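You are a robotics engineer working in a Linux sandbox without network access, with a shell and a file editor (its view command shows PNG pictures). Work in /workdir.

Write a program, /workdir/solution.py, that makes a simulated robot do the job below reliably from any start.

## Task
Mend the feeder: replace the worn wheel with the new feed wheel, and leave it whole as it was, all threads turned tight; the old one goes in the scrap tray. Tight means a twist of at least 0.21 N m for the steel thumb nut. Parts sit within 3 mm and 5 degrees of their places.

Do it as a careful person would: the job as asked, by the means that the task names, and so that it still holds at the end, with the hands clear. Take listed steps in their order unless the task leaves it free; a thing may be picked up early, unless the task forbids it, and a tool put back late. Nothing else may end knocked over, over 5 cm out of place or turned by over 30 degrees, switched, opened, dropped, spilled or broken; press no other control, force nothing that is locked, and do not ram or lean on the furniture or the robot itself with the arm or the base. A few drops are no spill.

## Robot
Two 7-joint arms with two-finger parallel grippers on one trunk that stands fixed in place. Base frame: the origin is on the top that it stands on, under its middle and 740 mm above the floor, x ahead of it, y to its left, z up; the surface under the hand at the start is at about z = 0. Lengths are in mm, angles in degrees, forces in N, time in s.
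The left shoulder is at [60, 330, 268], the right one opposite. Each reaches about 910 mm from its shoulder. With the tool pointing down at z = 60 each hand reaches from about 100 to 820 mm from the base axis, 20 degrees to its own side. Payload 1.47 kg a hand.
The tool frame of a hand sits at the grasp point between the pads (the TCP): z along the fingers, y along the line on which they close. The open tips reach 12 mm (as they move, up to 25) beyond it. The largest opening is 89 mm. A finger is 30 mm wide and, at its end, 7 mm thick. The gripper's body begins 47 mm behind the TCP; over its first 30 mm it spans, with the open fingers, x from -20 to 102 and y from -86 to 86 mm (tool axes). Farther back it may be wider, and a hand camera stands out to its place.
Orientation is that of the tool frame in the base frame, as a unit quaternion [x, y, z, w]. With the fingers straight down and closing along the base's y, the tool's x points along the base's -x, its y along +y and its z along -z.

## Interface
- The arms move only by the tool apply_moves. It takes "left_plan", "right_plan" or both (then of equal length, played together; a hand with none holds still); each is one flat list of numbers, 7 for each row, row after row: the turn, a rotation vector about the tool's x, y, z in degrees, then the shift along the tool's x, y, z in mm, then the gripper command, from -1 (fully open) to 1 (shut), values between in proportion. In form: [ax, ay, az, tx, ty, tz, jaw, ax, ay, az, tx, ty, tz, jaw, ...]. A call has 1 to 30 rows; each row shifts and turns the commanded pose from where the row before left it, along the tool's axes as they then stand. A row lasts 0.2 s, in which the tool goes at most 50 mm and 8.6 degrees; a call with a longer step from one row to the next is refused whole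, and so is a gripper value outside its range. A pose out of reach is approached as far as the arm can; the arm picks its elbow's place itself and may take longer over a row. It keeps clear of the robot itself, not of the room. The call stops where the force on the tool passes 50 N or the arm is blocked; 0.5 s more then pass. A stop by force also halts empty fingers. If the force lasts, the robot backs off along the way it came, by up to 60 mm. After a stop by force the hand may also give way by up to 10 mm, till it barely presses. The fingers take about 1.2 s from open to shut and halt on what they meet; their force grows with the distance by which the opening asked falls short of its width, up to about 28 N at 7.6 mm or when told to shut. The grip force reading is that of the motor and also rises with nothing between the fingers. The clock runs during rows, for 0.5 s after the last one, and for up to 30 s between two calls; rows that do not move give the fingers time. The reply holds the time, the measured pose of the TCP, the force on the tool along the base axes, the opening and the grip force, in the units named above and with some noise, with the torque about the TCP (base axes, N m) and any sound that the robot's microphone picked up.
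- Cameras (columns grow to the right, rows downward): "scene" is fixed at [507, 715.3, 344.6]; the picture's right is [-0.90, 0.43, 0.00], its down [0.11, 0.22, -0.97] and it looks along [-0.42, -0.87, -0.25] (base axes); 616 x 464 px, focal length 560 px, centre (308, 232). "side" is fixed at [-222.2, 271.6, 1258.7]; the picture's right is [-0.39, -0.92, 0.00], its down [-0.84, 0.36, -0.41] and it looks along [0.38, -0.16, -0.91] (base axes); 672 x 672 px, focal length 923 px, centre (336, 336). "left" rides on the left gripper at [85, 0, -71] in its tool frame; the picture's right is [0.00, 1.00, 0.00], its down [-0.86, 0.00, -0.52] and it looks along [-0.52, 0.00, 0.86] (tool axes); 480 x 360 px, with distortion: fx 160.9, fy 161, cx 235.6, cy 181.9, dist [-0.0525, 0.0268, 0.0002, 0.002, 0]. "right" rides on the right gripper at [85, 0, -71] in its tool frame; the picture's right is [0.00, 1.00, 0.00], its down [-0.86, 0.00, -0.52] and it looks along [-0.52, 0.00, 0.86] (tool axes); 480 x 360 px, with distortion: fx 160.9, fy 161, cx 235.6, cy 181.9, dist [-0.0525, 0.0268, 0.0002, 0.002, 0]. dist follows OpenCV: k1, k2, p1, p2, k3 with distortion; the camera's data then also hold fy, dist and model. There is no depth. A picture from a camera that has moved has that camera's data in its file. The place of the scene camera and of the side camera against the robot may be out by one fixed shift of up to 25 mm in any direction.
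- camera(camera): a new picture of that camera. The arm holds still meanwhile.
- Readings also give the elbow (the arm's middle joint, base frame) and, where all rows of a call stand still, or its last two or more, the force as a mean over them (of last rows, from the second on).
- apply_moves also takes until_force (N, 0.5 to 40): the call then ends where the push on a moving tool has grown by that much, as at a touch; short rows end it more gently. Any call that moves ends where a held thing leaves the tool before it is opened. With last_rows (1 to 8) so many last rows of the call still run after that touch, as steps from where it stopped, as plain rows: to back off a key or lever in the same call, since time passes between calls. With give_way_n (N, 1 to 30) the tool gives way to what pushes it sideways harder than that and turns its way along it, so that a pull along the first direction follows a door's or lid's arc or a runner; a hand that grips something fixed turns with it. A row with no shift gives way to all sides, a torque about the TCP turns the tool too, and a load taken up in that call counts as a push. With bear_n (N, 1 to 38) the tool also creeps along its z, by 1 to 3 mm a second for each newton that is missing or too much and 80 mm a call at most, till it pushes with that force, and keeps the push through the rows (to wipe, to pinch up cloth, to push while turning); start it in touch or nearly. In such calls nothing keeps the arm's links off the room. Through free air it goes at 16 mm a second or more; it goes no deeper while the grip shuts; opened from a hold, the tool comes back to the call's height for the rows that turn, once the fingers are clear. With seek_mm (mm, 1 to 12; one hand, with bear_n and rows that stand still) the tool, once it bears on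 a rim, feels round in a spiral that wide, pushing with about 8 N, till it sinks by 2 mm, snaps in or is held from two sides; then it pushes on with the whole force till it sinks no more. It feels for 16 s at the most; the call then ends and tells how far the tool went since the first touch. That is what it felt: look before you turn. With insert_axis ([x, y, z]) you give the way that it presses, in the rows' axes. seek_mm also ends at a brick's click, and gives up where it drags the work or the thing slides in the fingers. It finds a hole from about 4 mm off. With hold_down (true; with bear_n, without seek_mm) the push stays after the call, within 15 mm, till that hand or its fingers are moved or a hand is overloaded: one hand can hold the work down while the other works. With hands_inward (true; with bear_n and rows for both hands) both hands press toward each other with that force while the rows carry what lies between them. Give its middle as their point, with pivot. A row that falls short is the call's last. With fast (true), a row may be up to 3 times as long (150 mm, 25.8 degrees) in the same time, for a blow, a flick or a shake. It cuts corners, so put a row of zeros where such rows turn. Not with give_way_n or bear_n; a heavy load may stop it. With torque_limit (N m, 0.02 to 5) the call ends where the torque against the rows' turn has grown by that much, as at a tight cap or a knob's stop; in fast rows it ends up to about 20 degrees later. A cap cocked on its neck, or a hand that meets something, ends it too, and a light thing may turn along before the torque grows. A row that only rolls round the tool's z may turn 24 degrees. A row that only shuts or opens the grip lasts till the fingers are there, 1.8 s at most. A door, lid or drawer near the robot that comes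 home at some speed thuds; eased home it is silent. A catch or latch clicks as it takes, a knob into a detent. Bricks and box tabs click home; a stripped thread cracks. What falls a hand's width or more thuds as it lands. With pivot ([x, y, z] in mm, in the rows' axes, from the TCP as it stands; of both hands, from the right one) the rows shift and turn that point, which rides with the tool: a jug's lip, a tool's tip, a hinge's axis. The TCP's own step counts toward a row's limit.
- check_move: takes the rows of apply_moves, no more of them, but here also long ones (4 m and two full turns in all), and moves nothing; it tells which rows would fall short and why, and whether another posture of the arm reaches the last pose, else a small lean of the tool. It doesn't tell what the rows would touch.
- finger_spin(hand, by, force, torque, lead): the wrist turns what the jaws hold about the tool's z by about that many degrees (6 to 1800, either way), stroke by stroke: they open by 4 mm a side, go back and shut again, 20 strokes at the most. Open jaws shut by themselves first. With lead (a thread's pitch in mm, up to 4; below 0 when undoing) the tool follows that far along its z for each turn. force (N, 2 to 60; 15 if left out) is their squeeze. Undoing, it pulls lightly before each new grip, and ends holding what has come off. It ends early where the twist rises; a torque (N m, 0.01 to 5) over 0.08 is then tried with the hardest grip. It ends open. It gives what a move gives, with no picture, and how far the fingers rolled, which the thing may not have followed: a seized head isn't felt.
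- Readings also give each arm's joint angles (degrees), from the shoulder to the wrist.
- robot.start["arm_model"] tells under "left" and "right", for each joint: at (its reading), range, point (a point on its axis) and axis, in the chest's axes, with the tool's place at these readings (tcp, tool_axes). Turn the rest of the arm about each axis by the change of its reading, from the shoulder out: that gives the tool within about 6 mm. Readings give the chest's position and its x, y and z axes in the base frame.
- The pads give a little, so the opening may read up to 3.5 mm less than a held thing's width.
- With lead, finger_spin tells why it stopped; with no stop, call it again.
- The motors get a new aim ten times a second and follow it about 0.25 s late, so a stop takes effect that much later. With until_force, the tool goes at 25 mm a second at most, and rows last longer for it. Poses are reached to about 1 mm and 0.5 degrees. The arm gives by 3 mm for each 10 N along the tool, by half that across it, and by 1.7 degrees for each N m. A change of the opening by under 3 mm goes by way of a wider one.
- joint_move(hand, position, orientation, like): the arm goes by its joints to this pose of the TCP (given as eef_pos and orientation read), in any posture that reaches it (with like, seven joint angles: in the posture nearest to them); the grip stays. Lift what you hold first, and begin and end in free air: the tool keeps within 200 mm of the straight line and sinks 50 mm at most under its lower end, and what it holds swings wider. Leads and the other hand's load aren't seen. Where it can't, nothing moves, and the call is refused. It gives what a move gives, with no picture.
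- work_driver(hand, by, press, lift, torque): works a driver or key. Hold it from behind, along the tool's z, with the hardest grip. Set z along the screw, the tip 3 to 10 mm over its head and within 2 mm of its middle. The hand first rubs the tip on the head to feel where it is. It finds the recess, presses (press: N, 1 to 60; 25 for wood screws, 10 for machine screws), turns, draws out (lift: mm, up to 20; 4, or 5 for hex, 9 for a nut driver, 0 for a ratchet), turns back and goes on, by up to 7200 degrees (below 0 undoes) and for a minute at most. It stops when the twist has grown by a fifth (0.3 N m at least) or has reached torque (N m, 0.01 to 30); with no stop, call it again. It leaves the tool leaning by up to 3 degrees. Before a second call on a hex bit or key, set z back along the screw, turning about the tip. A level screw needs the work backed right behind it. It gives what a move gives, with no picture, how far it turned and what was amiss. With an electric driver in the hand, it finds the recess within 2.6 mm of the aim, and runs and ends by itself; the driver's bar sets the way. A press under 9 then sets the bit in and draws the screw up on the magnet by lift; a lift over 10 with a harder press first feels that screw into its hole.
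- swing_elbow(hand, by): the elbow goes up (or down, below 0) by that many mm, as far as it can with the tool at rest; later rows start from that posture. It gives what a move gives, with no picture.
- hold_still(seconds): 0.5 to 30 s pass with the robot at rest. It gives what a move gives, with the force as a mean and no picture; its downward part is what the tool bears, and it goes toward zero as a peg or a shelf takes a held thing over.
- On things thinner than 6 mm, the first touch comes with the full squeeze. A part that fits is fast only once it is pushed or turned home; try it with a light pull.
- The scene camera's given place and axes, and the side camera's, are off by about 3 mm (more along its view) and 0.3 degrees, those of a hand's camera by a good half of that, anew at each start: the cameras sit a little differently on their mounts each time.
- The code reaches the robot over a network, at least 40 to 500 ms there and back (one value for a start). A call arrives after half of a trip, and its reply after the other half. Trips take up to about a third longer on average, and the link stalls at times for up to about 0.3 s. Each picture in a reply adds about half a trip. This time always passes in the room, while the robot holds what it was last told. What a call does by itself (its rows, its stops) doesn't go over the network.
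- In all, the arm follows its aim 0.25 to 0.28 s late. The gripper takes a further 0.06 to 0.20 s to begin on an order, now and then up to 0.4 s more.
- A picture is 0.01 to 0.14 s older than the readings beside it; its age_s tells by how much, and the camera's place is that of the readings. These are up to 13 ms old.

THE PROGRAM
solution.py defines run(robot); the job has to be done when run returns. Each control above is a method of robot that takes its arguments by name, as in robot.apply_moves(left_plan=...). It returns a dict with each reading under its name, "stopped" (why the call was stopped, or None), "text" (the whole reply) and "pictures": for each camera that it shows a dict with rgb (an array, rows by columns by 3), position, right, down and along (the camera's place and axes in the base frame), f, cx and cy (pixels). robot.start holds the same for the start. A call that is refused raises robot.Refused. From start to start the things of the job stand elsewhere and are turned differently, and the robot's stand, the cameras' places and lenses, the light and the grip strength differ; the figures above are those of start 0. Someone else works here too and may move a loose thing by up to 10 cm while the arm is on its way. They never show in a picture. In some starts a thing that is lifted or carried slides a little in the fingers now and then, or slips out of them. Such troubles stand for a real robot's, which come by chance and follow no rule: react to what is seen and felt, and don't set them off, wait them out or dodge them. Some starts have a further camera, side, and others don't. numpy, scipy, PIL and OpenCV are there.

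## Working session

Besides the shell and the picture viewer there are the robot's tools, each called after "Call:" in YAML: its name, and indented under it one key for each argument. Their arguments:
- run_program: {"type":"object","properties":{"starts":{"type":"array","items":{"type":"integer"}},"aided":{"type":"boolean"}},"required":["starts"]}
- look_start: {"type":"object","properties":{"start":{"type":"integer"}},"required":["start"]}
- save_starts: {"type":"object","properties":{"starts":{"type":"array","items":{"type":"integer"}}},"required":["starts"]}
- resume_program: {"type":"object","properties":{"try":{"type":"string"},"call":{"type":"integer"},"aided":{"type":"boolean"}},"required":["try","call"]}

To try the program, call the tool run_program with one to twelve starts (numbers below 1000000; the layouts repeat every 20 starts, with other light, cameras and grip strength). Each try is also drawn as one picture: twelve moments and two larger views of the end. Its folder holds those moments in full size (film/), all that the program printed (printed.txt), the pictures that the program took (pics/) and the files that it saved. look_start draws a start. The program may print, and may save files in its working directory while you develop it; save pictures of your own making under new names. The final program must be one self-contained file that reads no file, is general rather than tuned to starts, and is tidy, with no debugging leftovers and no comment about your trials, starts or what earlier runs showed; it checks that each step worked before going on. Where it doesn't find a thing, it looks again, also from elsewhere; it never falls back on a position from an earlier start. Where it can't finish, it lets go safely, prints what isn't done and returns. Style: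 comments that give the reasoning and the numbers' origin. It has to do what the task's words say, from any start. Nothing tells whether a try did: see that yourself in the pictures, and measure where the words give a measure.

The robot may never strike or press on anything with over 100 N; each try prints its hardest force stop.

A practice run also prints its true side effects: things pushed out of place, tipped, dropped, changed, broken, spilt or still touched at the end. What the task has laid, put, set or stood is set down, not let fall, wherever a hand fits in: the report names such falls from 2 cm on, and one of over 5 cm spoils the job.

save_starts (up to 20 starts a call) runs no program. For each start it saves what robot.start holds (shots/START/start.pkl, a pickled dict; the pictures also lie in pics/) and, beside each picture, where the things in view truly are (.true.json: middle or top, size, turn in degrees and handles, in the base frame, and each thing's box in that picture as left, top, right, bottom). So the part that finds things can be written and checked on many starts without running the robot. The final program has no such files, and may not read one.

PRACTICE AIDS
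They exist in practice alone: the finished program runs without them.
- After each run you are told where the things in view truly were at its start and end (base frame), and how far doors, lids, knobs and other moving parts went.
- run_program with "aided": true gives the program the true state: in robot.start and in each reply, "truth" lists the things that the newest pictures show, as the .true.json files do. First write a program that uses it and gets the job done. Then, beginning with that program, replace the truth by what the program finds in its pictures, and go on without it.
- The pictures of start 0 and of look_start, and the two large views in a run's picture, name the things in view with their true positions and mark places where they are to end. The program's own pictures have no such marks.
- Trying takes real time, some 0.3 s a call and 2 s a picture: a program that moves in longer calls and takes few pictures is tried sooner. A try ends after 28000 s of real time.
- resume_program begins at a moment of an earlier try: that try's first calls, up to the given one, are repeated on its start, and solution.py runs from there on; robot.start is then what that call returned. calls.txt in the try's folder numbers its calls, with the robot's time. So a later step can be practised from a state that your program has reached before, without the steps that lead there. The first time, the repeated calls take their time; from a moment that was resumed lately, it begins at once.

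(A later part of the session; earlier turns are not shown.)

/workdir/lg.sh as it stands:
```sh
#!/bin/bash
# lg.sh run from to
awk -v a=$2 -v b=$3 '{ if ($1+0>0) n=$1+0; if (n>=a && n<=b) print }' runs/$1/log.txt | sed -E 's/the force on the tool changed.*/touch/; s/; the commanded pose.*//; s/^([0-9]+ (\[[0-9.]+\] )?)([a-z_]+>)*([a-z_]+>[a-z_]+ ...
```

```bash
cd /workdir && sed -n 400,745p src/d_job.py
```

```text
        low = part.state == 'held' and not part.is_cover and not tall[table.index(arm.route(goal))].any()
        z = LOW_Z if low else TRAVEL_Z
        arm.travel(over(goal, z), z)

    def carry_over(self, options, part):
        """Bring the held part over the best of some places; returns the hand's pose down there."""
        goal = self.choose(options, part, part.opening)
        if goal is None:
            raise Mishap(f'the hand has no room to set the {part.name} down')
        self.carry_to(part, goal)
        return goal

    def set_down(self, part, goal):
        """From above, lower the held part till it bears, and let go."""
        arm, doubt = self.arm, 10 if part.state == 'held' else 22
        # Something may have been put there meanwhile, so the last 32 mm, more than the tray's
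        # height, are felt for.
        arm.move(over(goal, goal.z + 32))
        if not arm.feel(goal.z - doubt, 3.5, 2.5) or arm.pose.z > goal.z + doubt:
            self.table.bare &= apart(self.table.cells, goal(part.hold.place)) > part.radius
            raise Mishap(f'the {part.name} did not come to bear where it should')
        part.pose = arm.pose @ part.hold
        arm.jaws(part.opening)
        part.state = 'loose' if part.state == 'held' else 'lost'
        arm.rise()

    def park(self, part):
        """Set the held part down on a free piece of the mat, as upright as the hand can lean it."""
        options = []
        for (rank, place), twist in product(enumerate(self.parking_places(part)), range(-90, 91, 45)):
            hand = setting_down(part, part.hold, place, self.arm.outward(place) + twist)
            # The cover goes on only when held one way round, so the wrist has to allow that grip.
            next_twist = wrap((hand @ part.hold).yaw - 90 - self.arm.outward(place))
            options.append((rank / 6 + 10 * (part.is_cover and abs(next_twist) > 100), hand))
        self.set_down(part, self.carry_over(options, part))
        if part.state == 'loose' and not self.see(part, self.look(), 60):
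            part.state = 'lost'

    def bring(self, part, wanted):
        """Take a part from state to state till it is as wanted."""
        next_step = {'mounted': self.unscrew if part.is_nut else self.lift_off, 'loose': self.pick_up,
                     'astray': self.rescue, 'held': self.park, 'askew': self.park, 'lost': self.locate}
        for _ in range(20):
            if wanted():
                return
            if part.state == 'astray' or self.arm.tangled and not self.in_hand():
                self.unfold()
            next_step[part.state](part)
        raise Mishap(f'the {part.name} cannot be got to lie as it has to')

    # ---- taking the feeder apart

    def working_grip(self, part, pose):
        """The grip on the feeder: across the cover's handle, or along the wire at the shaft."""
        yaws = (-90,) if part.is_cover else (self.feeder.yaw, self.feeder.yaw + 180)
        return min((grip_on(part, pose, yaw) for yaw in yaws), key=lambda hand: abs(self.arm.twist(hand)))

    def lift_off(self, part):
        grip = self.working_grip(part, part.pose)
        self.arm.set_opening(part.opening)
        self.arm.travel(over(grip, TRAVEL_Z))
        self.take(part, grip, STUD_TOP + 3)

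    def grip_nut(self, nut, twist):
        """Take a new grip on a nut on its stud, with the wrist at this twist."""
        arm = self.arm
        grip = grip_on(nut, nut.pose, arm.outward(nut.pose.place))
        if np.linalg.norm(arm.pose.place - grip.place) > 8:
            arm.set_opening(nut.opening)
            arm.travel(over(grip, TRAVEL_Z))
            self.reach_round(nut, grip)
        arm.jaws(nut.width + 8)
        # Close by its column the wrist may not get all the way round, which only shortens the stroke.
        arm.play(arm.roll(arm.twist(arm.pose) - twist))
        arm.settle(grip_on(nut, nut.pose, arm.pose.yaw))
        self.close_on(nut)

    def count_turns(self, nut, turns):
        nut.turns = np.clip(turns, 0, THREAD_TURNS + .5)
        nut.pose = self.seat(nut).moved((0, 0, THREAD_PITCH * nut.turns))

    def stroke(self, nut, direction):
        """Turn a nut by one swing of the wrist, down for direction 1 and up for -1. The fingers
        stay shut. Returns whether it went stiff."""
        arm = self.arm
        self.grip_nut(nut, WRIST_SWING * direction)
        start = arm.twist(arm.pose)
        swing = start + WRIST_SWING * direction
        # A free nut takes next to no twist, and the reading's noise is 0.03 N m.
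        stiff = arm.play(arm.roll(swing, sink=THREAD_PITCH * swing / 360), torque_limit=.15)
        self.count_turns(nut, nut.turns + (arm.twist(arm.pose) - start) / 360)
        return bool(stiff)

    def unscrew(self, nut):
        arm = self.arm
        for _ in range(24):
            if self.stroke(nut, -1):
                # The pads slide over its knurls till they meet one squarely, which breaks it loose.
                arm.play(arm.roll(arm.twist(arm.pose) - WRIST_SWING, 12))
            # Near the thread's end a light pull after each stroke tells when it is off.
            if nut.turns > THREAD_TURNS - 1.6 and not arm.feel(arm.pose.z + 6, 3.5, 1) and self.squarely_held(nut):
                return self.carry(nut)
        raise Mishap(f'the {nut.name} does not come off')

    def take_off(self, part):
        self.bring(part, lambda: part.state == 'loose')

    def in_tray(self, pose):
        return np.all(np.abs(self.tray.inverse()(pose.place)) < (*np.array(TRAY_SIZE) / 2 - 10, TRAY_RIM + 10))

    def lay_in_tray(self, part):
        """Set the held part down in the tray, which may have been moved since it was last seen."""
        for _ in range(5):
            planned = self.tray
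            shifts, yaws = ((0, 0), (0, 20), (0, -20), (12, 0), (-12, 0)), planned.yaw + np.arange(0, 360, 30)
            options = [(np.hypot(*shift) / 12, setting_down(part, part.hold, planned((*shift, TRAY_FLOOR)), yaw))
                       for shift, yaw in product(shifts, yaws)]
            goal = self.carry_over(options, part)
            self.arm.rise()
            if not self.see_tray(self.look()):
                self.find_tray()
            if apart(self.tray.place, planned.place) < 8 and abs(wrap(self.tray.yaw - planned.yaw, 180)) < 8:
                self.carry_to(part, goal)
                return self.set_down(part, goal)
        raise Mishap('the tray is not where it was seen')

    def scrap(self, part):
        try:
            self.bring(part, lambda: part.state == 'held' or part.state == 'loose' and self.in_tray(part.pose))
        except Mishap:
            # Having fallen into a corner of the tray, it leaves no room for the fingers and may stay.
            if not self.in_hand() and self.in_tray(part.pose):
                return
            raise
        if self.in_hand():
            self.lay_in_tray(part)
        view = self.look()
        if not self.see_tray(view):
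            self.find_tray()
        if not any(map(self.in_tray, spot_round(view, part, TRAY_FLOOR, part.pose.place, 60))):
            part.state = 'lost'
            self.locate(part)
            if not self.in_tray(part.pose):
                raise Mishap('the worn wheel does not lie in the tray')

    # ---- putting it together

    def fetch(self, part):
        """Get a part into the hand, held as it has to go on the feeder."""
        self.bring(part, lambda: part.state == 'held' and misfit(part, part.hold) < 1)

    def measure_in_hand(self, part):
        """See how the wheel or the cover lies in the fingers, since it may have slid on the way."""
        view = self.look()
        pose, found, _ = fit_edges([view], part, self.arm.pose @ part.hold, (3, 3, 3, 4, 4, 3 * part.is_cover))
        hold = self.arm.pose.inverse() @ (by_its_bore(view, part, pose) if part.is_wheel else pose)
        if found < .45 or misfit(part, hold) > 1:
            raise Mishap(f'the {part.name} has shifted in the fingers')
        part.hold = hold

    def lower_to_pin(self, part, yaw, pin_top):
        """From above, bring the held part over its seat, with its underside 3 mm over the pin."""
        goal = hand_pose((0, 0, 0), yaw).putting(part.hold.place, at_height(self.seat(part).place, pin_top + 3))
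        self.arm.settle(over(goal, goal.z + 10))
        if not self.arm.feel(goal.z, 4):
            self.arm.settle(goal)

    def sits(self, part):
        """Whether a part is seen on its seat rather than above it, from one side or another."""
        arm, seat = self.arm, self.seat(part)
        # A round part on its pin can be off only in height.
        doubt = (2, 2, 3, 2, 2, 2) if part.is_cover else (.3, .3, 5, 0, 0, 0)
        for twist in arm.twist(arm.pose), -60, 60:
            arm.travel(hand_pose(at_height(arm.pose.place, TRAVEL_Z), arm.outward(seat.place) + twist))
            view = self.look()
            pose, found, _ = max((fit_edges([view], part, seat.moved((0, 0, up)), doubt) for up in (0, 9, 18)),
                                 key=lambda fit: fit[1])
            print('CHECK', part.name, pose.place - seat.place, round(pose.tilt, 1), round(found, 2))
            # A miss leaves the cover at least 3 mm high, the wheel 17 and the collar 21.
            if found > .15 and pose.z - seat.z < (1.8 if part.is_cover else 3 if part.is_nut else 10):
                return True
        return False

    def put_on(self, part):
        arm, seat = self.arm, self.seat(part)
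        self.fetch(part)
        grip = self.working_grip(part, seat)
        self.carry_to(part, grip)
        yaw = grip.yaw
        if part is not self.collar:
            self.measure_in_hand(part)
            yaw += wrap(seat.yaw - (grip @ part.hold).yaw, part.period)
        self.lower_to_pin(part, yaw, STUD_TOP if part.is_cover else SHAFT_TOP)
        home = seat.z + part.hold.z
        # A miss leaves the wheel on the hex, the collar on the shaft, and the cover on a stud or,
        # only 3 mm high, on a shaft. In the last case the studs already guide it.
        for _ in range(4):
            arm.feel(home - 6, 4)
            high = arm.pose.z - home
            if high < (1.8 if part.is_cover else 8):
                break
            arm.seek(4 if high > 6 else 1.5)
        if arm.pose.z - home > 8:
            raise Mishap(f'the {part.name} does not go on')
        arm.jaws(part.opening)
        part.state, part.pose = 'mounted', seat
        if not self.sits(part):
            part.state = 'lost'
            raise Mishap(f'the {part.name} does not sit')

    def start_thread(self, nut):
        """Set a nut on its stud and turn it till the thread has caught."""
        arm, stud = self.arm, self.seat(nut).place
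        self.fetch(nut)
        yaw = arm.outward(stud) + 180 - WRIST_SWING   # with half a turn ahead
        self.carry_to(nut, hand_pose(stud, yaw))
        for _ in range(3):
            self.lower_to_pin(nut, yaw, STUD_TOP)
            # The nut goes over the stud's tip by only a millimetre; lower down it is beside the stud.
            if not arm.feel(STUD_TOP - 5 + nut.hold.z, 3.5, 1):
                break
            arm.seek(4)
            arm.play(arm.roll(180), bear_n=3)
            if arm.feel(arm.pose.z + 5, 3.5, 1):
                nut.state, arm.load_width = 'mounted', None
                return self.count_turns(nut, THREAD_TURNS - .5)
            arm.move(over(arm.pose, arm.pose.z + 10))
            arm.play(arm.roll(-180))
        raise Mishap(f'the {nut.name} does not catch on its thread')

    def screw_on(self, nut):
        if nut.state != 'mounted':
            self.start_thread(nut)
        for _ in range(16):
            # It may drag for a moment on the way; it is down only when the turns are made as well.
            if self.stroke(nut, 1) and nut.turns < 1.5:
                break
        print('TURNS', nut.turns)
        self.count_turns(nut, 0)
        self.arm.jaws(nut.opening)
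        if not self.sits(nut):
            nut.state = 'lost'
            raise Mishap(f'the {nut.name} does not run down to the cover')

    def tighten(self, nut):
        """Roll the shut fingers on in small steps till the nut has borne enough.

        Friction alone gives about 0.1 N m; the twist peaks for some 20 degrees in every 45, where
        the pads climb a knurl. Readings are noisy, so four in a row are averaged.
        """
        arm, twists = self.arm, []
        if nut.state != 'mounted':
            self.screw_on(nut)
        self.grip_nut(nut, WRIST_SWING / 2)
        for step in range(45):
            arm.play(arm.roll(3.5))
            twists.append(arm.read('wrist_torque')[2])
            borne = np.convolve(twists, np.ones(4) / 4).max()
            if step >= 26 and borne > TIGHT + .04:
                break
        print('TWISTS', np.round(twists, 2), borne)
        arm.jaws(nut.opening)
        arm.rise()
        if borne < TIGHT + .02:
            raise Mishap(f'the {nut.name} bore only {borne:.2f} N m')

    # ---- the whole

    def unfold(self):
        # With the elbow up and the wrist unwound, the left arm reaches the whole table.
        self.arm.unfold(hand_pose((290, 100, 350), 0), (45, -30, 0, 130, 0, 80, 45))

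    def make_ready(self):
        # The tray may stand right beside the right arm's column. With that arm's elbow swung out
        # and its shoulder turned to the back, the left hand can still come down there.
        right = Arm(self.robot, 'right', self.table)
        right.unfold(hand_pose((350, -480, 350), -70), (60, -63, -45, 120, -42, 108, 89))
        self.unfold()

    def in_hand(self):
        return next((part for part in self.parts if part.state in ('held', 'askew')), None)

    def recover(self):
        """After a mishap, learn whether the hand still holds its part, and get back into free air."""
        arm, part = self.arm, self.in_hand()
        first_mishap = part and part.state == 'held'
        if part:
            arm.jaws(0)
            if arm.width > 5:
                part.state, arm.load_width = 'askew', arm.width
            else:
                part.state, part.pose = 'lost', arm.pose @ part.hold
        elif arm.jaw > .99:
            arm.jaws(min(arm.width + 12, 89))
        if arm.pose.z < TRAVEL_Z - 5 and arm.feel(TRAVEL_Z, 12, 5) and arm.load_width:
            arm.jaws(part.opening)   # the part is caught on its pin
            part.state, part.pose = 'lost', arm.pose @ part.hold
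        # A move may have fallen short because of the posture that the arm had worked itself into.
        # Unfolding takes the hand high up, so with a part in it that is left for a second mishap.
        if not (first_mishap and self.in_hand()):
            with suppress(self.robot.Refused):
                self.unfold()

    def let_go(self):
        """Set down what is held, on a free place or else right below the hand."""
        arm, part = self.arm, self.in_hand()
        if part and not self.attempt(partial(self.park, part), 2) and self.in_hand():
            arm.load_width = None
            arm.feel(20, 4, 5)
            arm.jaws(part.opening)
            part.state = 'lost'
        arm.rise()

    def steps(self):
        yield 'get the arms ready', self.make_ready
        yield 'find the feeder, the new wheel and the tray', self.survey
        for verb, step, parts in (('take off', self.take_off, (*self.nuts, self.cover, self.collar)),
                                  ('scrap', self.scrap, (self.worn,)),
                                  ('put on', self.put_on, (self.wheel, self.collar, self.cover)),
                                  ('screw on', self.screw_on, self.nuts),
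                                  ('tighten', self.tighten, self.nuts)):
            for part in parts:
                yield f'{verb} the {part.name}', partial(step, part)

    def attempt(self, step, tries):
        for again in range(tries):
            try:
                if again:
                    self.recover()
                step()
                return True
            except (Mishap, self.robot.Refused) as trouble:
                print(f'Trouble: {trouble}.')
        return False


def run(robot):
    job = Job(robot)
    steps = list(job.steps())
    for number, (_, step) in enumerate(steps):
        if not job.attempt(step, 10):
            job.attempt(job.recover, 1)
            job.attempt(job.let_go, 2)
            print('Not done: ' + '; '.join(name for name, _ in steps[number:]) + '.')
            return
    print('The feeder is mended.')
```

```bash
cd /workdir && ./lg.sh 032_start114 0 1000 220 | head -150
```

```text
1 [603.7] make_ready>unfold [350.1, -480.3, 350.1] h-70.0 tl [-0.3  0. ] F [-0.6, -0.9, 0.0] w 88.9 J 54,-57,-45,120,-38,104,85  
2 [604.5] make_ready>unfold [344.6, -476.8, 349.9] h-70.0 tl [-0.3  0. ] F [0.2, 0.1, 0.2] w 88.9 J 53,-58,-44,121,-37,104,85  
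3 [605.3] make_ready>unfold [349.8, -480.4, 350.4] h-70.0 tl [-0.2  0.1] F [-0.2, 0.3, 0.5] w 88.9 J 55,-58,-46,120,-39,105,86  
4 [606.9] make_ready>unfold>unfold [207.6, 75.9, 350.6] h49.9 tl [-0.2 -0.1] F [0.9, -0.8, 0.4] w 88.4 J 60,-36,-0,128,0,87,110  
5 [607.6] make_ready>unfold>unfold [206.0, 77.1, 350.4] h49.9 tl [-0.4  0.1] F [-0.4, -0.4, -0.1] w 88.4 J 60,-36,-0,129,0,87,110  
6 [609.7] make_ready>unfold>unfold [289.8, 100.0, 350.3] h-0.2 tl [0.1 0.1] F [-0.4, -0.1, 0.0] w 88.4 J 43,-30,1,124,0,85,44  
7 [610.5] look_from>travel>move [290.3, 99.3, 350.1] h0.3 tl [-0.3 -0.1] F [-0.1, -0.1, 1.1] w 88.4 J 43,-29,1,124,1,85,45  
8 [611.3] look_from>travel>move [292.1, 100.7, 319.5] h-0.1 tl [0.1 0.1] F [0.3, -0.4, 0.6] w 88.4 J 43,-30,1,130,1,80,44  
9 overviews>look_from>look PIC 1 [(' cover', 293, 230, 97, -89, 1), (' wheel', 270, 230, 57, -26, 0), ('mb nut', 261, 441, 8, 52, 0), ('mb nut', 175, 50, 8, -132, 180), (' wheel', 254, -49, 13, -96, 0), ('p tray', 251, -
10 [614.6] look_from>travel>move [226.7, 201.6, 320.0] h-89.6 tl [ 0.2 -0.2] F [0.2, 0.3, 0.2] w 88.4 J 64,-57,-15,143,-12,93,-34  
11 overviews>look_from>look PIC 2 [(' cover', 293, 230, 97, -89, 1), (' wheel', 270, 230, 57, -26, 0), ('mb nut', 261, 441, 8, 52, 0), ('mb nut', 175, 50, 8, -132, 180), (' wheel', 254, -49, 13, -96, 0), ('p tray', 251, 
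12 [616.9] survey>travel>move [329.0, 266.8, 318.3] h227.4 tl [0. 0.] F [-0.1, 1.5, -0.8] w 49.6 J 76,-57,-37,134,-31,96,-83  
13 [618.5] survey>travel>move [327.7, 268.7, 170.8] h226.9 tl [ 0.  -0.1] F [-1.1, 0.7, -0.8] w 49.6 J 72,-60,-52,155,-45,77,-81  
14 survey>look PIC 3 [(' cover', 293, 230, 97, -89, 1), (' wheel', 270, 230, 57, -26, 0), ('mb nut', 261, 441, 8, 52, 0), ('mb nut', 175, 50, 8, -132, 180), (' wheel', 254, -49, 13, -96, 0), ('p tray', 251, -54, 14, -97,
15 [622.3] survey>travel>move [248.6, 249.0, 171.4] h-23.1 tl [-0.2  0.2] F [-0.3, -0.5, -0.1] w 49.6 J 46,-60,-21,168,-19,72,18  
16 survey>look PIC 4 [(' cover', 293, 230, 97, -89, 1), (' wheel', 270, 230, 57, -26, 0), ('mb nut', 261, 441, 8, 52, 0), ('mb nut', 175, 50, 8, -132, 180), (' wheel', 254, -49, 13, -96, 0), ('p tray', 251, -54, 14, -97,
17 [626.0] survey>travel>move [290.4, 180.7, 171.2] h87.1 tl [0.  0.2] F [-0.6, -0.6, -0.6] w 49.6 J 27,-37,6,159,4,58,116  
18 survey>look PIC 5 [(' cover', 293, 230, 97, -89, 1), (' wheel', 270, 230, 57, -26, 0), ('mb nut', 261, 441, 8, 52, 0), ('mb nut', 175, 50, 8, -132, 180), (' wheel', 254, -49, 13, -96, 0), ('p tray', 251, -54, 14, -97,
20 [634.4] views_round>travel>move [187.4, 76.5, 171.4] h213.7 tl [ 0.2 -0.3] F [-0.9, 0.2, -0.2] w 88.5 J 90,-38,-26,157,-18,59,-68  
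21 [635.8] views_round>travel>move [174.8, 62.6, 171.7] h183.0 tl [ 0.  -0.2] F [-0.4, 0.5, -0.8] w 88.5 J 99,-38,-31,155,-21,60,-92  
22 locate>views_round>look PIC 6 [(' cover', 293, 230, 97, -89, 1), (' wheel', 270, 230, 57, -26, 0), ('mb nut', 261, 441, 8, 52, 0), ('mb nut', 175, 50, 8, -132, 180), (' wheel', 254, -49, 13, -96, 0), ('p tray', 251, -
24 [638.4] views_round>travel>move [184.4, 12.6, 172.3] h251.6 tl [0.1 0.1] F [-0.3, 0.2, -0.6] w 88.5 J 89,-22,-20,147,-9,54,-32  
25 locate>views_round>look PIC 7 [(' cover', 293, 230, 97, -89, 1), (' wheel', 270, 230, 57, -26, 0), ('mb nut', 261, 441, 8, 52, 0), ('mb nut', 175, 50, 8, -132, 180), (' wheel', 254, -49, 13, -96, 0), ('p tray', 251, -
27 [641.4] views_round>travel>move [209.7, 32.3, 170.9] h-22.8 tl [-0.1 -0.1] F [0.8, 0.6, -0.2] w 88.5 J 72,-23,-8,149,-4,54,44  
28 locate>views_round>look PIC 8 [(' cover', 293, 230, 97, -89, 1), (' wheel', 270, 230, 57, -26, 0), ('mb nut', 261, 441, 8, 52, 0), ('mb nut', 175, 50, 8, -132, 180), (' wheel', 254, -49, 13, -96, 0), ('p tray', 251, -
30 [644.2] views_round>travel>move [204.8, 76.3, 172.0] h49.4 tl [0.1 0. ] F [0.4, 0.2, -0.3] w 88.5 J 58,-32,2,156,1,56,109  
31 locate>views_round>look PIC 9 [(' cover', 293, 230, 97, -89, 1), (' wheel', 270, 230, 57, -26, 0), ('mb nut', 261, 441, 8, 52, 0), ('mb nut', 175, 50, 8, -132, 180), (' wheel', 254, -49, 13, -96, 0), ('p tray', 251, -
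## SEARCH 0.77 173 [((0.43), 0, 0), ((0.51), 50, -1), ((0.41), 90, -1), ((0.73), 180, 0)]
## LOCATE first thumb nut [175.35  51.06   5.  ] 180 -84 0.73
32 [651.7] fetch>unfold>unfold [204.9, 78.6, 351.5] h49.2 tl [ 0.2 -0.2] F [0.0, -0.3, 0.3] w 88.5 J 57,-36,2,129,1,87,108  
33 [652.5] fetch>unfold>unfold [205.6, 76.1, 350.8] h49.2 tl [0.1 0. ] F [0.9, 0.5, -0.6] w 88.5 J 57,-36,2,129,1,87,108  
34 [654.5] fetch>unfold>unfold [290.1, 100.3, 350.1] h0.1 tl [-0.2 -0. ] F [0.0, 0.0, 0.5] w 88.5 J 43,-29,1,124,1,85,44  
36 [659.5] rescue>travel>move [181.1, 55.9, 349.8] h216.1 tl [-32.6 -24. ] F [-0.2, 0.0, 0.9] w 42.3 J 104,-59,-47,138,4,75,-75  
37 [661.1] rescue>travel>move [182.1, 54.6, 170.6] h215.8 tl [-32.8 -23.7] F [0.2, 0.2, -0.2] w 42.3 J 106,-53,-69,157,-4,53,-92  
38 [662.2] reach_round>settle>move [180.3, 57.3, 50.7] h216.1 tl [-32.9 -23.7] F [0.2, 0.2, 0.0] w 42.3 J 125,-46,-99,160,-9,33,-104  
39 [663.0] reach_round>settle>move [181.8, 54.6, 52.3] h216.3 tl [-32.5 -24.1] F [0.3, 0.1, -0.2] w 42.3 J 125,-46,-99,160,-9,32,-104  
40 [663.8] reach_round>settle>move [180.1, 55.0, 52.2] h216.3 tl [-32.6 -23.8] F [-0.5, 0.0, 0.3] w 42.3 J 126,-46,-98,160,-9,32,-103  
41 [664.6] reach_round>settle>move [180.5, 55.2, 51.6] h215.9 tl [-32.9 -23.9] F [-0.3, -0.4, -0.5] w 42.3 J 126,-46,-99,160,-9,33,-104  
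42 [666.5] take>reach_round>feel [180.4, 55.1, 30.7] h216.0 tl [-32.9 -23.9] F [-0.1, -0.6, -0.6] w 42.3 J 131,-47,-106,160,-10,29,-106  
43 [668.1] take>close_on>jaws [180.4, 55.1, 30.7] h216.0 tl [-32.9 -23.9] F [-0.3, -0.3, -0.3] w 27.0 J 131,-47,-106,160,-10,29,-106  
44 [674.6] rescue>take>feel [181.8, 55.8, 143.6] h216.0 tl [-32.9 -23.9] F [0.5, -0.1, -0.4] w 27.0 J 108,-51,-74,159,-6,48,-94  
45 [675.4] rescue>take>feel [182.1, 56.1, 147.2] h215.9 tl [-32.9 -23.8] F [-0.3, -0.3, -0.6] w 27.0 J 107,-52,-74,158,-5,49,-94  
47 [676.6] travel>rise>move [182.2, 56.9, 172.3] h215.9 tl [-32.9 -23.8] F [-0.1, -0.2, -0.9] w 27.0 J 105,-53,-68,157,-4,53,-91  
48 [683.3] carry_to>travel>move [371.6, 603.3, 170.5] h29.7 tl [-16.3  -9.4] F [0.4, -0.4, -0.9] w 27.0 J 2,11,-44,115,4,76,-14  
49 [684.9] carry_to>travel>move [404.6, 692.5, 171.0] h46.7 tl [-19.4 -21. ] F [-0.1, 0.6, 0.3] w 27.0 J -18,42,-42,76,21,102,-15  
50 [686.5] park>set_down>move [363.9, 650.3, 63.3] h46.1 tl [-19.9 -20.5] F [0.0, -0.1, -0.9] w 27.0 J -11,40,-43,101,22,81,-17  
51 [690.6] park>set_down>feel [350.9, 636.8, 29.2] h46.2 tl [-19.9 -20.7] F [-1.0, -1.0, 1.1] w 27.0 J -10,40,-42,107,24,75,-18 STOP row 18 (left hand): touch
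52 [691.8] park>set_down>feel [350.2, 636.5, 29.3] h46.0 tl [-20.  -20.5] F [0.4, -0.7, 0.6] w 27.0 J -10,40,-42,107,23,75,-18 STOP row 3 (left hand): touch
53 [693.0] park>set_down>jaws [351.2, 637.1, 29.0] h46.0 tl [-20.  -20.5] F [-0.9, 0.1, 0.6] w 42.0 J -10,40,-42,107,24,75,-18  
54 [694.6] set_down>rise>move [404.6, 695.9, 169.4] h46.0 tl [-20.  -20.5] F [0.3, 1.0, -0.3] w 42.0 J -19,42,-41,75,20,101,-15  
56 [698.5] views_round>travel>move [362.9, 590.2, 169.4] h-68.8 tl [-0.1  0.1] F [0.4, 0.6, -0.9] w 88.8 J 3,-12,-42,137,-11,53,-101  
57 locate>views_round>look PIC 10 [(' cover', 293, 231, 97, -90, 1), (' wheel', 270, 230, 57, -26, 0), ('mb nut', 261, 441, 8, 52, 0), ('mb nut', 352, 637, 8, -155, 0), (' wheel', 254, -49, 13, -96, 0)]
59 [701.4] views_round>travel>move [380.1, 633.9, 170.6] h3.6 tl [-0.1 -0.3] F [0.0, 1.6, 0.3] w 88.8 J -3,-2,-40,128,-1,53,-39  
60 locate>views_round>look PIC 11 [(' cover', 293, 231, 97, -90, 1), (' wheel', 270, 230, 57, -26, 0), ('collar', 323, 230, 75, -90, 0), ('mb nut', 261, 441, 8, 52, 0), ('mb nut', 352, 637, 8, -155, 0), (' wheel', 254, -
62 [704.4] views_round>travel>move [345.1, 668.2, 171.8] h90.0 tl [0.1 0.2] F [0.1, 0.3, -0.2] w 88.8 J -9,-2,-40,128,-2,53,42  
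63 locate>views_round>look PIC 12 [(' cover', 293, 231, 97, -90, 1), (' wheel', 270, 230, 57, -26, 0), ('mb nut', 261, 441, 8, 52, 0), ('mb nut', 352, 637, 8, -155, 0), (' wheel', 254, -49, 13, -96, 0)]
65 [707.2] views_round>travel>move [303.7, 642.2, 171.5] h161.7 tl [0.1 0.2] F [0.3, -0.4, -0.1] w 88.8 J -14,-13,-37,138,-10,53,117  
66 locate>views_round>look PIC 13 [(' cover', 293, 231, 97, -90, 1), (' wheel', 270, 230, 57, -26, 0), ('mb nut', 261, 441, 8, 52, 0), ('mb nut', 352, 637, 8, -155, 0), (' wheel', 254, -49, 13, -96, 0)]
## SEARCH 0.71 166 [((0.65), 0, 0), ((0.53), 50, -1), ((0.54), 90, -1), ((0.58), 180, 0)]
## LOCATE first thumb nut [352.17 638.29  11.  ] 0 0 0.65
68 [716.7] pick_up>travel>move [350.1, 636.2, 170.9] h39.3 tl [-0.3  0. ] F [-0.8, 0.4, 0.1] w 41.4 J 0,-7,-46,132,-7,53,-2  
69 pick_up>still_there>look PIC 14 [(' cover', 293, 231, 97, -90, 1), (' wheel', 270, 230, 57, -26, 0), ('mb nut', 261, 441, 8, 52, 0), ('mb nut', 352, 637, 8, -155, 0), (' wheel', 254, -49, 13, -96, 0)]
70 [718.4] fetch>pick_up>move [352.5, 638.1, 79.3] h39.2 tl [-0.  -0.3] F [-0.2, 0.1, -0.2] w 41.4 J 3,9,-49,137,12,38,-16  
71 pick_up>still_there>look PIC 15 [(' cover', 293, 231, 97, -90, 1), (' wheel', 270, 230, 57, -26, 0), ('mb nut', 261, 441, 8, 52, 0), ('mb nut', 352, 637, 8, -155, 0), (' wheel', 254, -49, 13, -96, 0)]
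72 [719.5] reach_round>settle>move [353.6, 637.8, 46.5] h38.5 tl [-0.2  0.2] F [-0.3, 0.2, 0.2] w 41.4 J -0,15,-45,138,20,33,-22  
73 [720.3] reach_round>settle>move [352.9, 638.2, 49.3] h39.0 tl [ 0.5 -0.1] F [-0.9, -0.8, 0.3] w 41.4 J -0,15,-45,138,20,33,-22  
74 [722.3] take>reach_round>feel [353.9, 637.3, 30.1] h39.0 tl [ 0.5 -0.1] F [-0.6, 0.2, -0.2] w 41.4 J -3,18,-42,138,24,31,-25  
75 [723.0] reach_round>settle>move [353.4, 638.1, 29.3] h39.0 tl [-0.2  0.2] F [-0.2, -0.4, -0.9] w 41.4 J -2,18,-42,138,24,31,-25  
76 [724.4] take>close_on>jaws [353.4, 638.2, 29.3] h39.2 tl [-0.2  0.2] F [0.4, 0.4, 0.0] w 26.9 J -2,18,-42,138,24,31,-25  
77 [725.6] pick_up>take>feel [351.8, 638.2, 40.2] h39.2 tl [-0.2  0.2] F [-0.4, 0.2, -0.5] w 26.9 J -1,16,-44,138,21,32,-23  
## result True [352.91 638.28   0.  ]
```

```bash
cd /workdir && cp -r src src_v5 && cat src/z_drop.py && cat src/z_dbg.py && ./mk.sh src/z_drop.py
```

```text
# ---- slips on purpose
import random as _r
_rng = _r.Random()
_CHANCE = .5
_S = dict(z=None, wait=None, left={})
_carry, _play = Job.carry, Arm.play
def _carry2(job, part):
    _carry(job, part)
    key = part.name, job.worn.placed and job.worn.pose.z > 20
    _S['z'] = None
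    if part.state == 'held' and key not in _S['left']:
        _S['left'][key] = 1
        if _rng.random() < _CHANCE: _S.update(z=job.arm.pose.z + _rng.uniform(25, 40), wait=_rng.choice([0, 1, 2, 3, 4, 6, 8, 11, 14]), part=part)
Job.carry = _carry2
def _play2(arm, rows, **guard):
    if _S['z'] is not None and arm.load_width:
        pose = arm.pose
        for k, row in enumerate(rows[:26]):
            pose = pose @ Pose(row[3:6], axes=Rotation.from_rotvec(row[:3], degrees=True).as_matrix())
            if pose.z > _S['z']: _S['z'] = -100
            if _S['z'] == -100:
                _S['wait'] -= 1
                if _S['wait'] < 0:
                    _S['z'] = None
                    rows = [list(r) for r in rows[:k + 6]]
                    rows += [[0] * 6 + [1.] for _ in range(k + 9 - len(rows))]
                    for r in rows[k:k + 3]: r[6] = 1 - 2 * (arm.load_width + 8) / 89
                    print('DROP', _S['part'].name, _JOB[0].feeder.inverse()(pose.place))
                    _play(arm, rows)
                    raise Mishap('the part slipped in the fingers')
    return _play(arm, rows, **guard)
Arm.play = _play2


# ---- development wrapper
import pickle as _pk, sys as _sys, builtins as _bi, traceback as _tb
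_LOG = open('log.txt', 'w')
_N = [0, 0., 0]
def _log(*a): _LOG.write(' '.join(map(str, a)) + '\n'); _LOG.flush()
def print(*a):
    _log('##', *a)
    if not str(a[0]).isupper(): _bi.print(f'[{_N[1]:.0f} #{_N[0]}]', *a)
def _where():
    f = _sys._getframe(2); n = []
    while f:
        if f.f_code.co_name not in ('play', '<lambda>', 'attempt', 'run', '_run', '<module>', '<genexpr>', 'call', '<listcomp>', 'bring') and f.f_globals is globals(): n.append(f.f_code.co_name)
        f = f.f_back
    return '>'.join(n[::-1])
class _Spy:
    def __init__(s, r): s.r = r; s.start = r.start; s.Refused = r.Refused; s.last = r.start
    def __getattr__(s, name):
        def call(**kw):
            _N[0] += 1
            try: r = getattr(s.r, name)(**kw)
            except s.r.Refused as e:
                _log(_N[0], _where(), name, 'REFUSED', e); raise
            if name == 'camera':
                _N[2] += 1
                r2 = dict(r); l = s.last
                r2['pose'] = (np.array(l['left_eef_pos']), Rotation.from_quat(l['left_orientation']).as_matrix(), l['left_gripper_width']); r2['mount'] = _JOB[0].mount; r2['where'] = _where()
                _p = lambda q: q and (q.place, q.axes); r2['feeder'] = _p(_JOB[0].feeder); r2['tray'] = _p(_JOB[0].tray); r2['parts'] = [(p.state, _p(p.pose)) for p in _JOB[0].parts]
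                _pk.dump(r2, open('p%03d.pkl' % _N[2], 'wb'))
                _log(_N[0], _where(), 'PIC', _N[2], [(t['name'][-6:], *map(int, t['centre']), int(t['yaw']), t['tilt']) for t in r.get('truth', []) if 'centre' in t and t['name'] not in ('leaflet', 'pinch roller')])
            elif name == 'check_move':
                if 'fall short' in r['text']: _log(_N[0], _where(), 'CHK', r['text'][26:110].replace('\n', ' '))
            else:
                s.last = r; _N[1] = r['time_s']; h = 'right' if 'right_plan' in kw or kw.get('hand') == 'right' else 'left'
                R = Rotation.from_quat(r[h + '_orientation']).as_matrix()
                extra = {k: r[k] for k in r if not k.startswith(('left_', 'right_', 'chest', 'left j', 'right j')) and k not in ('stopped', 'text', 'time_s', 'pictures', 'truth', 'arm_model', 'stops so far', 'head pan, tilt')}
                _log(_N[0], f"[{r['time_s']:.1f}]", _where(), r[h + '_eef_pos'], 'h%.1f' % (bearing(R[:2, 1]) + 90), 'tl', (R[:2, 2] * 57.3).round(1), 'F', r[h + '_wrist_force'], 'Tz', r[h + '_wrist_torque'][2], 'w', r[h + '_gripper_width'], 'g', r[h + '_grasp_force'], 'J', ','.join('%.0f' % j for j in r[h + '_joint angles']), ('STOP ' + r['stopped'][11:130]) if r['stopped'] else '', extra or '')
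            return r
        return call
_JOB = []
_init = Job.__init__
def _init2(self, robot): _init(self, robot); _JOB.append(self)
Job.__init__ = _init2
_run = run
def run(robot):
    np.set_printoptions(precision=2, suppress=True, linewidth=250)
    try: _run(_Spy(robot))
    except Exception:
        _log(_tb.format_exc()); raise
    finally:
        j = _JOB[0]; _pk.dump(dict(bare=j.table.bare, mount=j.mount), open('end.pkl', 'wb'))
1684 solution.py
```

Call:
run_program:
  starts: [130,131,132,133,134,135,136,137]
  aided: true

```text
start 130: the program ran to its end; ended at 2225 s after 1112 calls; force stops 0; side effects: none; picture: runs/033_start130/film.png
truly, at the start (base frame, mm): feeder cover middle [293.0, 180.0, 98.0], turned -90.0 degrees; feed wheel middle [282.0, -15.0, 9.0], turned 134.0 degrees; steel thumb nut middle [262.0, 252.0, 97.0], turned -90.0 degrees; steel thumb nut middle [262.0, 108.0, 97.0], turned -90.0 degrees; worn wheel middle [270.0, 180.0, 57.0], turned -90.0 degrees; scrap tray top [136.0, -136.0, 4.0], turned -87.0 degrees; leaflet middle [533.0, 238.0, 133.0], turned -86.0 degrees; scrap tray middle [136.0, -136.0, 14.0], turned -87.0 degrees
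truly, at the end (base frame, mm): feeder cover middle [294.0, 180.0, 98.0], turned -90.0 degrees; feed wheel middle [270.0, 180.0, 57.0], turned -147.0 degrees; pinch roller middle [323.0, 180.0, 57.0], turned -90.0 degrees; steel thumb nut middle [262.0, 252.0, 97.0], turned 78.0 degrees; steel thumb nut middle [262.0, 108.0, 97.0], turned 37.0 degrees; worn wheel middle [144.0, -135.0, 13.0], turned -116.0 degrees; scrap tray top [137.0, -136.0, 4.0], turned -87.0 degrees; leaflet middle [533.0, 238.0, 133.0], turned -86.0 degrees; scrap tray middle [137.0, -136.0, 14.0], turned -87.0 degrees
[389 #189] Trouble: the part slipped in the fingers.
[441 #215] Trouble: the part slipped in the fingers.
[543 #271] Trouble: the part slipped in the fingers.
[699 #340] Trouble: the left arm did not get to [ 339. -126.  350.]: it fell short.
[897 #449] Trouble: the part slipped in the fingers.
[956 #483] Trouble: the cover has shifted in the fingers.
[1289 #657] Trouble: the part slipped in the fingers.
[1670 #815] Trouble: the second thumb nut does not catch on its thread.
[1677 #819] Trouble: the part slipped in the fingers.
[2225 #1112] The feeder is mended.

start 131: the program ran to its end; ended at 1496 s after 917 calls; force stops 0; side effects: none; picture: runs/033_start131/film.png
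truly, at the start (base frame, mm): feeder cover middle [343.0, 80.0, 98.0], turned -90.0 degrees; feed wheel middle [116.0, -38.0, 9.0], turned 42.0 degrees; pinch roller middle [373.0, 80.0, 57.0], turned -90.0 degrees; steel thumb nut middle [312.0, 152.0, 97.0], turned -90.0 degrees; steel thumb nut middle [312.0, 8.0, 97.0], turned -90.0 degrees; worn wheel middle [320.0, 80.0, 57.0], turned -90.0 degrees; scrap tray top [325.0, -136.0, 4.0], turned 166.0 degrees; scrap tray middle [325.0, -136.0, 14.0], turned 166.0 degrees; leaflet middle [596.0, -81.0, 133.0], turned -97.0 degrees
truly, at the end (base frame, mm): feeder cover middle [343.0, 79.0, 97.0], turned -90.0 degrees; feed wheel middle [320.0, 80.0, 57.0], turned 90.0 degrees; pinch roller middle [373.0, 80.0, 57.0], turned -90.0 degrees; steel thumb nut middle [312.0, 152.0, 97.0], turned 23.0 degrees; steel thumb nut middle [312.0, 8.0, 97.0], turned -86.0 degrees; worn wheel middle [323.0, -139.0, 13.0], turned -162.0 degrees; scrap tray top [323.0, -139.0, 4.0], turned 168.0 degrees; scrap tray middle [323.0, -139.0, 14.0], turned 168.0 degrees; leaflet middle [596.0, -81.0, 133.0], turned -97.0 degrees
[310 #176] Trouble: the part slipped in the fingers.
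[434 #249] Trouble: the part slipped in the fingers.
[596 #351] Trouble: the part slipped in the fingers.
[685 #407] Trouble: the part slipped in the fingers.
[847 #507] Trouble: the part slipped in the fingers.
[1014 #619] Trouble: the part slipped in the fingers.
[1496 #917] The feeder is mended.

start 132: the program ran to its end; ended at 1198 s after 809 calls; force stops 0; side effects: none; picture: runs/033_start132/film.png
truly, at the start (base frame, mm): feeder cover middle [243.0, 180.0, 98.0], turned -90.0 degrees; feed wheel middle [236.0, -18.0, 9.0], turned 19.0 degrees; pinch roller middle [273.0, 180.0, 57.0], turned -90.0 degrees; steel thumb nut middle [212.0, 252.0, 97.0], turned -90.0 degrees; steel thumb nut middle [212.0, 108.0, 97.0], turned -90.0 degrees; worn wheel middle [220.0, 180.0, 57.0], turned -90.0 degrees; scrap tray top [253.0, -194.0, 4.0], turned -68.0 degrees; leaflet middle [562.0, 158.0, 133.0], turned -89.0 degrees; scrap tray middle [253.0, -194.0, 14.0], turned -68.0 degrees
truly, at the end (base frame, mm): feeder cover middle [242.0, 179.0, 97.0], turned -90.0 degrees; feed wheel middle [220.0, 180.0, 57.0], turned 89.0 degrees; pinch roller middle [273.0, 180.0, 57.0], turned -90.0 degrees; steel thumb nut middle [212.0, 252.0, 97.0], turned 71.0 degrees; steel thumb nut middle [212.0, 108.0, 97.0], turned 130.0 degrees; worn wheel middle [254.0, -195.0, 13.0], turned -37.0 degrees; scrap tray top [253.0, -194.0, 4.0], turned -68.0 degrees; leaflet middle [562.0, 158.0, 133.0], turned -89.0 degrees
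[280 #167] Trouble: the part slipped in the fingers.
[409 #245] Trouble: the part slipped in the fingers.
[454 #273] Trouble: the part slipped in the fingers.
[550 #349] Trouble: the part slipped in the fingers.
[655 #431] Trouble: the part slipped in the fingers.
[807 #536] Trouble: the part slipped in the fingers.
[1198 #809] The feeder is mended.

start 133: the program ran to its end; ended at 1453 s after 805 calls; force stops 0; side effects: none; picture: runs/033_start133/film.png
truly, at the start (base frame, mm): feeder cover middle [193.0, 130.0, 98.0], turned -90.0 degrees; feed wheel middle [58.0, 237.0, 9.0], turned -20.0 degrees; pinch roller middle [223.0, 130.0, 57.0], turned -90.0 degrees; steel thumb nut middle [162.0, 202.0, 97.0], turned -90.0 degrees; steel thumb nut middle [162.0, 58.0, 97.0], turned -90.0 degrees; worn wheel middle [170.0, 130.0, 57.0], turned -90.0 degrees; scrap tray top [110.0, -185.0, 4.0], turned -55.0 degrees; leaflet middle [425.0, 129.0, 133.0], turned -94.0 degrees
truly, at the end (base frame, mm): feeder cover middle [194.0, 130.0, 98.0], turned -90.0 degrees; feed wheel middle [170.0, 130.0, 57.0], turned 31.0 degrees; pinch roller middle [223.0, 130.0, 57.0], turned -90.0 degrees; steel thumb nut middle [162.0, 202.0, 97.0], turned 58.0 degrees; steel thumb nut middle [162.0, 58.0, 97.0], turned -75.0 degrees; worn wheel middle [111.0, -185.0, 13.0], turned -84.0 degrees; scrap tray top [110.0, -185.0, 4.0], turned -55.0 degrees; leaflet middle [425.0, 129.0, 133.0], turned -94.0 degrees; scrap tray middle [110.0, -185.0, 14.0], turned -55.0 degrees
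[343 #173] Trouble: the part slipped in the fingers.
[554 #312] Trouble: the part slipped in the fingers.
[800 #453] Trouble: the part slipped in the fingers.
[1154 #628] Trouble: the part slipped in the fingers.
[1452 #805] The feeder is mended.

start 134: the program ran to its end; ended at 1022 s after 560 calls; force stops 0; side effects: none; picture: runs/033_start134/film.png
truly, at the start (base frame, mm): feeder cover middle [293.0, 230.0, 98.0], turned -90.0 degrees; feed wheel middle [395.0, 3.0, 9.0], turned -62.0 degrees; pinch roller middle [323.0, 230.0, 57.0], turned -90.0 degrees; steel thumb nut middle [262.0, 302.0, 97.0], turned -90.0 degrees; steel thumb nut middle [262.0, 158.0, 97.0], turned -90.0 degrees; worn wheel middle [270.0, 230.0, 57.0], turned -90.0 degrees; scrap tray top [250.0, -53.0, 4.0], turned -97.0 degrees; leaflet middle [531.0, 273.0, 133.0], turned -88.0 degrees; scrap tray middle [250.0, -53.0, 14.0], turned -97.0 degrees
truly, at the end (base frame, mm): feeder cover middle [294.0, 230.0, 98.0], turned -90.0 degrees; feed wheel middle [270.0, 230.0, 57.0], turned -30.0 degrees; pinch roller middle [323.0, 230.0, 57.0], turned -90.0 degrees; steel thumb nut middle [262.0, 302.0, 97.0], turned 30.0 degrees; steel thumb nut middle [262.0, 158.0, 97.0], turned 143.0 degrees; worn wheel middle [244.0, -108.0, 13.0], turned 107.0 degrees; scrap tray top [243.0, -112.0, 4.0], turned -102.0 degrees; leaflet middle [531.0, 273.0, 133.0], turned -88.0 degrees; scrap tray middle [243.0, -112.0, 14.0], turned -102.0 degrees
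[384 #192] Trouble: the part slipped in the fingers.
[1021 #560] The feeder is mended.

start 135: the program ran to its end; ended at 1122 s after 713 calls; force stops 0; side effects: none; picture: runs/033_start135/film.png
truly, at the start (base frame, mm): feeder cover middle [293.0, 130.0, 98.0], turned -90.0 degrees; feed wheel middle [324.0, -79.0, 9.0], turned -161.0 degrees; pinch roller middle [323.0, 130.0, 57.0], turned -90.0 degrees; steel thumb nut middle [262.0, 202.0, 97.0], turned -90.0 degrees; steel thumb nut middle [262.0, 58.0, 97.0], turned -90.0 degrees; worn wheel middle [270.0, 130.0, 57.0], turned -90.0 degrees; scrap tray top [189.0, -177.0, 4.0], turned 35.0 degrees; leaflet middle [519.0, 61.0, 133.0], turned -105.0 degrees
truly, at the end (base frame, mm): feeder cover middle [425.0, 326.0, 14.0], turned -6.0 degrees; feed wheel middle [270.0, 130.0, 57.0], turned -89.0 degrees; pinch roller middle [323.0, 130.0, 57.0], turned -90.0 degrees; brass collar middle [270.0, 131.0, 75.0], turned -82.0 degrees; brass collar middle [323.0, 130.0, 75.0], turned -90.0 degrees; steel thumb nut middle [275.0, 305.0, 8.0], turned -133.0 degrees; steel thumb nut middle [215.0, -39.0, 8.0], turned 137.0 degrees; worn wheel middle [189.0, -179.0, 13.0], turned -172.0 degrees; scrap tray top [189.0, -178.0, 4.0], turned 35.0 degrees; leaflet middle [529.0, 58.0, 133.0], turned -108.0 degrees
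[256 #144] Trouble: the part slipped in the fingers.
[296 #168] Trouble: the part slipped in the fingers.
[360 #206] Trouble: the part slipped in the fingers.
[470 #284] Trouble: the part slipped in the fingers.
[561 #348] Trouble: the fingers met something beside the cover.
[606 #377] Trouble: the fingers did not close on the cover.
[652 #406] Trouble: the fingers did not close on the cover.
[721 #451] Trouble: the fingers met something beside the cover.
[790 #496] Trouble: the fingers met something beside the cover.
[858 #540] Trouble: the fingers met something beside the cover.
[905 #571] Trouble: the fingers did not close on the cover.
[954 #602] Trouble: the fingers did not close on the cover.
[1044 #664] Trouble: the fingers met something beside the cover.
[1111 #709] Trouble: the fingers met something beside the cover.
[1122 #713] Not done: put on the cover; screw on the first thumb nut; screw on the second thumb nut; tighten the first thumb nut; tighten the second thumb nut.

start 136: the program ran to its end; ended at 1233 s after 763 calls; force stops 0; side effects: none; picture: runs/033_start136/film.png
truly, at the start (base frame, mm): feeder cover middle [343.0, 180.0, 98.0], turned -90.0 degrees; feed wheel middle [190.0, 53.0, 9.0], turned 98.0 degrees; pinch roller middle [373.0, 180.0, 57.0], turned -90.0 degrees; steel thumb nut middle [312.0, 252.0, 97.0], turned -90.0 degrees; steel thumb nut middle [312.0, 108.0, 97.0], turned -90.0 degrees; worn wheel middle [320.0, 180.0, 57.0], turned -90.0 degrees; scrap tray top [296.0, -136.0, 4.0], turned -95.0 degrees; scrap tray middle [296.0, -136.0, 14.0], turned -95.0 degrees; leaflet middle [583.0, 133.0, 133.0], turned -91.0 degrees
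truly, at the end (base frame, mm): feeder cover middle [342.0, 180.0, 97.0], turned -90.0 degrees; feed wheel middle [320.0, 180.0, 57.0], turned 149.0 degrees; pinch roller middle [373.0, 180.0, 57.0], turned -90.0 degrees; steel thumb nut middle [312.0, 252.0, 97.0], turned -144.0 degrees; steel thumb nut middle [312.0, 108.0, 97.0], turned 29.0 degrees; worn wheel middle [296.0, -132.0, 13.0], turned 53.0 degrees; scrap tray top [297.0, -136.0, 4.0], turned -95.0 degrees; leaflet middle [600.0, 125.0, 133.0], turned -96.0 degrees; scrap tray middle [297.0, -136.0, 14.0], turned -95.0 degrees
[298 #164] Trouble: the part slipped in the fingers.
[431 #246] Trouble: the part slipped in the fingers.
[647 #386] Trouble: the part slipped in the fingers.
[730 #442] Trouble: the part slipped in the fingers.
[1233 #763] The feeder is mended.

start 137: the program ran to its end; ended at 774 s after 504 calls; force stops 0; side effects: none; picture: runs/033_start137/film.png
truly, at the start (base frame, mm): feeder cover middle [343.0, 130.0, 98.0], turned -90.0 degrees; feed wheel middle [173.0, 125.0, 9.0], turned -156.0 degrees; pinch roller middle [373.0, 130.0, 57.0], turned -90.0 degrees; brass collar middle [320.0, 130.0, 75.0], turned -90.0 degrees; steel thumb nut middle [312.0, 202.0, 97.0], turned -90.0 degrees; steel thumb nut middle [312.0, 58.0, 97.0], turned -90.0 degrees; worn wheel middle [320.0, 130.0, 57.0], turned -90.0 degrees; scrap tray top [148.0, -72.0, 4.0], turned -163.0 degrees; leaflet middle [613.0, 191.0, 133.0], turned -98.0 degrees
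truly, at the end (base frame, mm): feeder cover middle [471.0, 280.0, 17.0], turned -100.0 degrees; feed wheel middle [320.0, 130.0, 57.0], turned -90.0 degrees; pinch roller middle [373.0, 130.0, 57.0], turned -90.0 degrees; brass collar middle [329.0, 89.0, 53.0], turned -100.0 degrees; brass collar middle [373.0, 130.0, 75.0], turned -90.0 degrees; steel thumb nut middle [306.0, 289.0, 8.0], turned 138.0 degrees; steel thumb nut middle [305.0, -40.0, 8.0], turned 13.0 degrees; worn wheel middle [146.0, -71.0, 13.0], turned -163.0 degrees; scrap tray top [147.0, -73.0, 4.0], turned -163.0 degrees; scrap tray middle [147.0, -73.0, 14.0], turned -163.0 degrees; leaflet middle [613.0, 191.0, 133.0], turned -98.0 degrees
[279 #161] Trouble: the part slipped in the fingers.
[343 #202] Trouble: the part slipped in the fingers.
[423 #262] Trouble: the part slipped in the fingers.
[523 #328] Trouble: the part slipped in the fingers.
[554 #349] Trouble: the fingers have no room at the collar.
[582 #368] Trouble: the fingers have no room at the collar.
[609 #387] Trouble: the fingers have no room at the collar.
[636 #406] Trouble: the fingers have no room at the collar.
[662 #425] Trouble: the fingers have no room at the collar.
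[689 #444] Trouble: the fingers have no room at the collar.
[716 #463] Trouble: the fingers have no room at the collar.
[744 #482] Trouble: the fingers have no room at the collar.
[771 #501] Trouble: the fingers have no room at the collar.
[774 #504] Not done: put on the collar; put on the cover; screw on the first thumb nut; screw on the second thumb nut; tighten the first thumb nut; tighten the second thumb nut.
```

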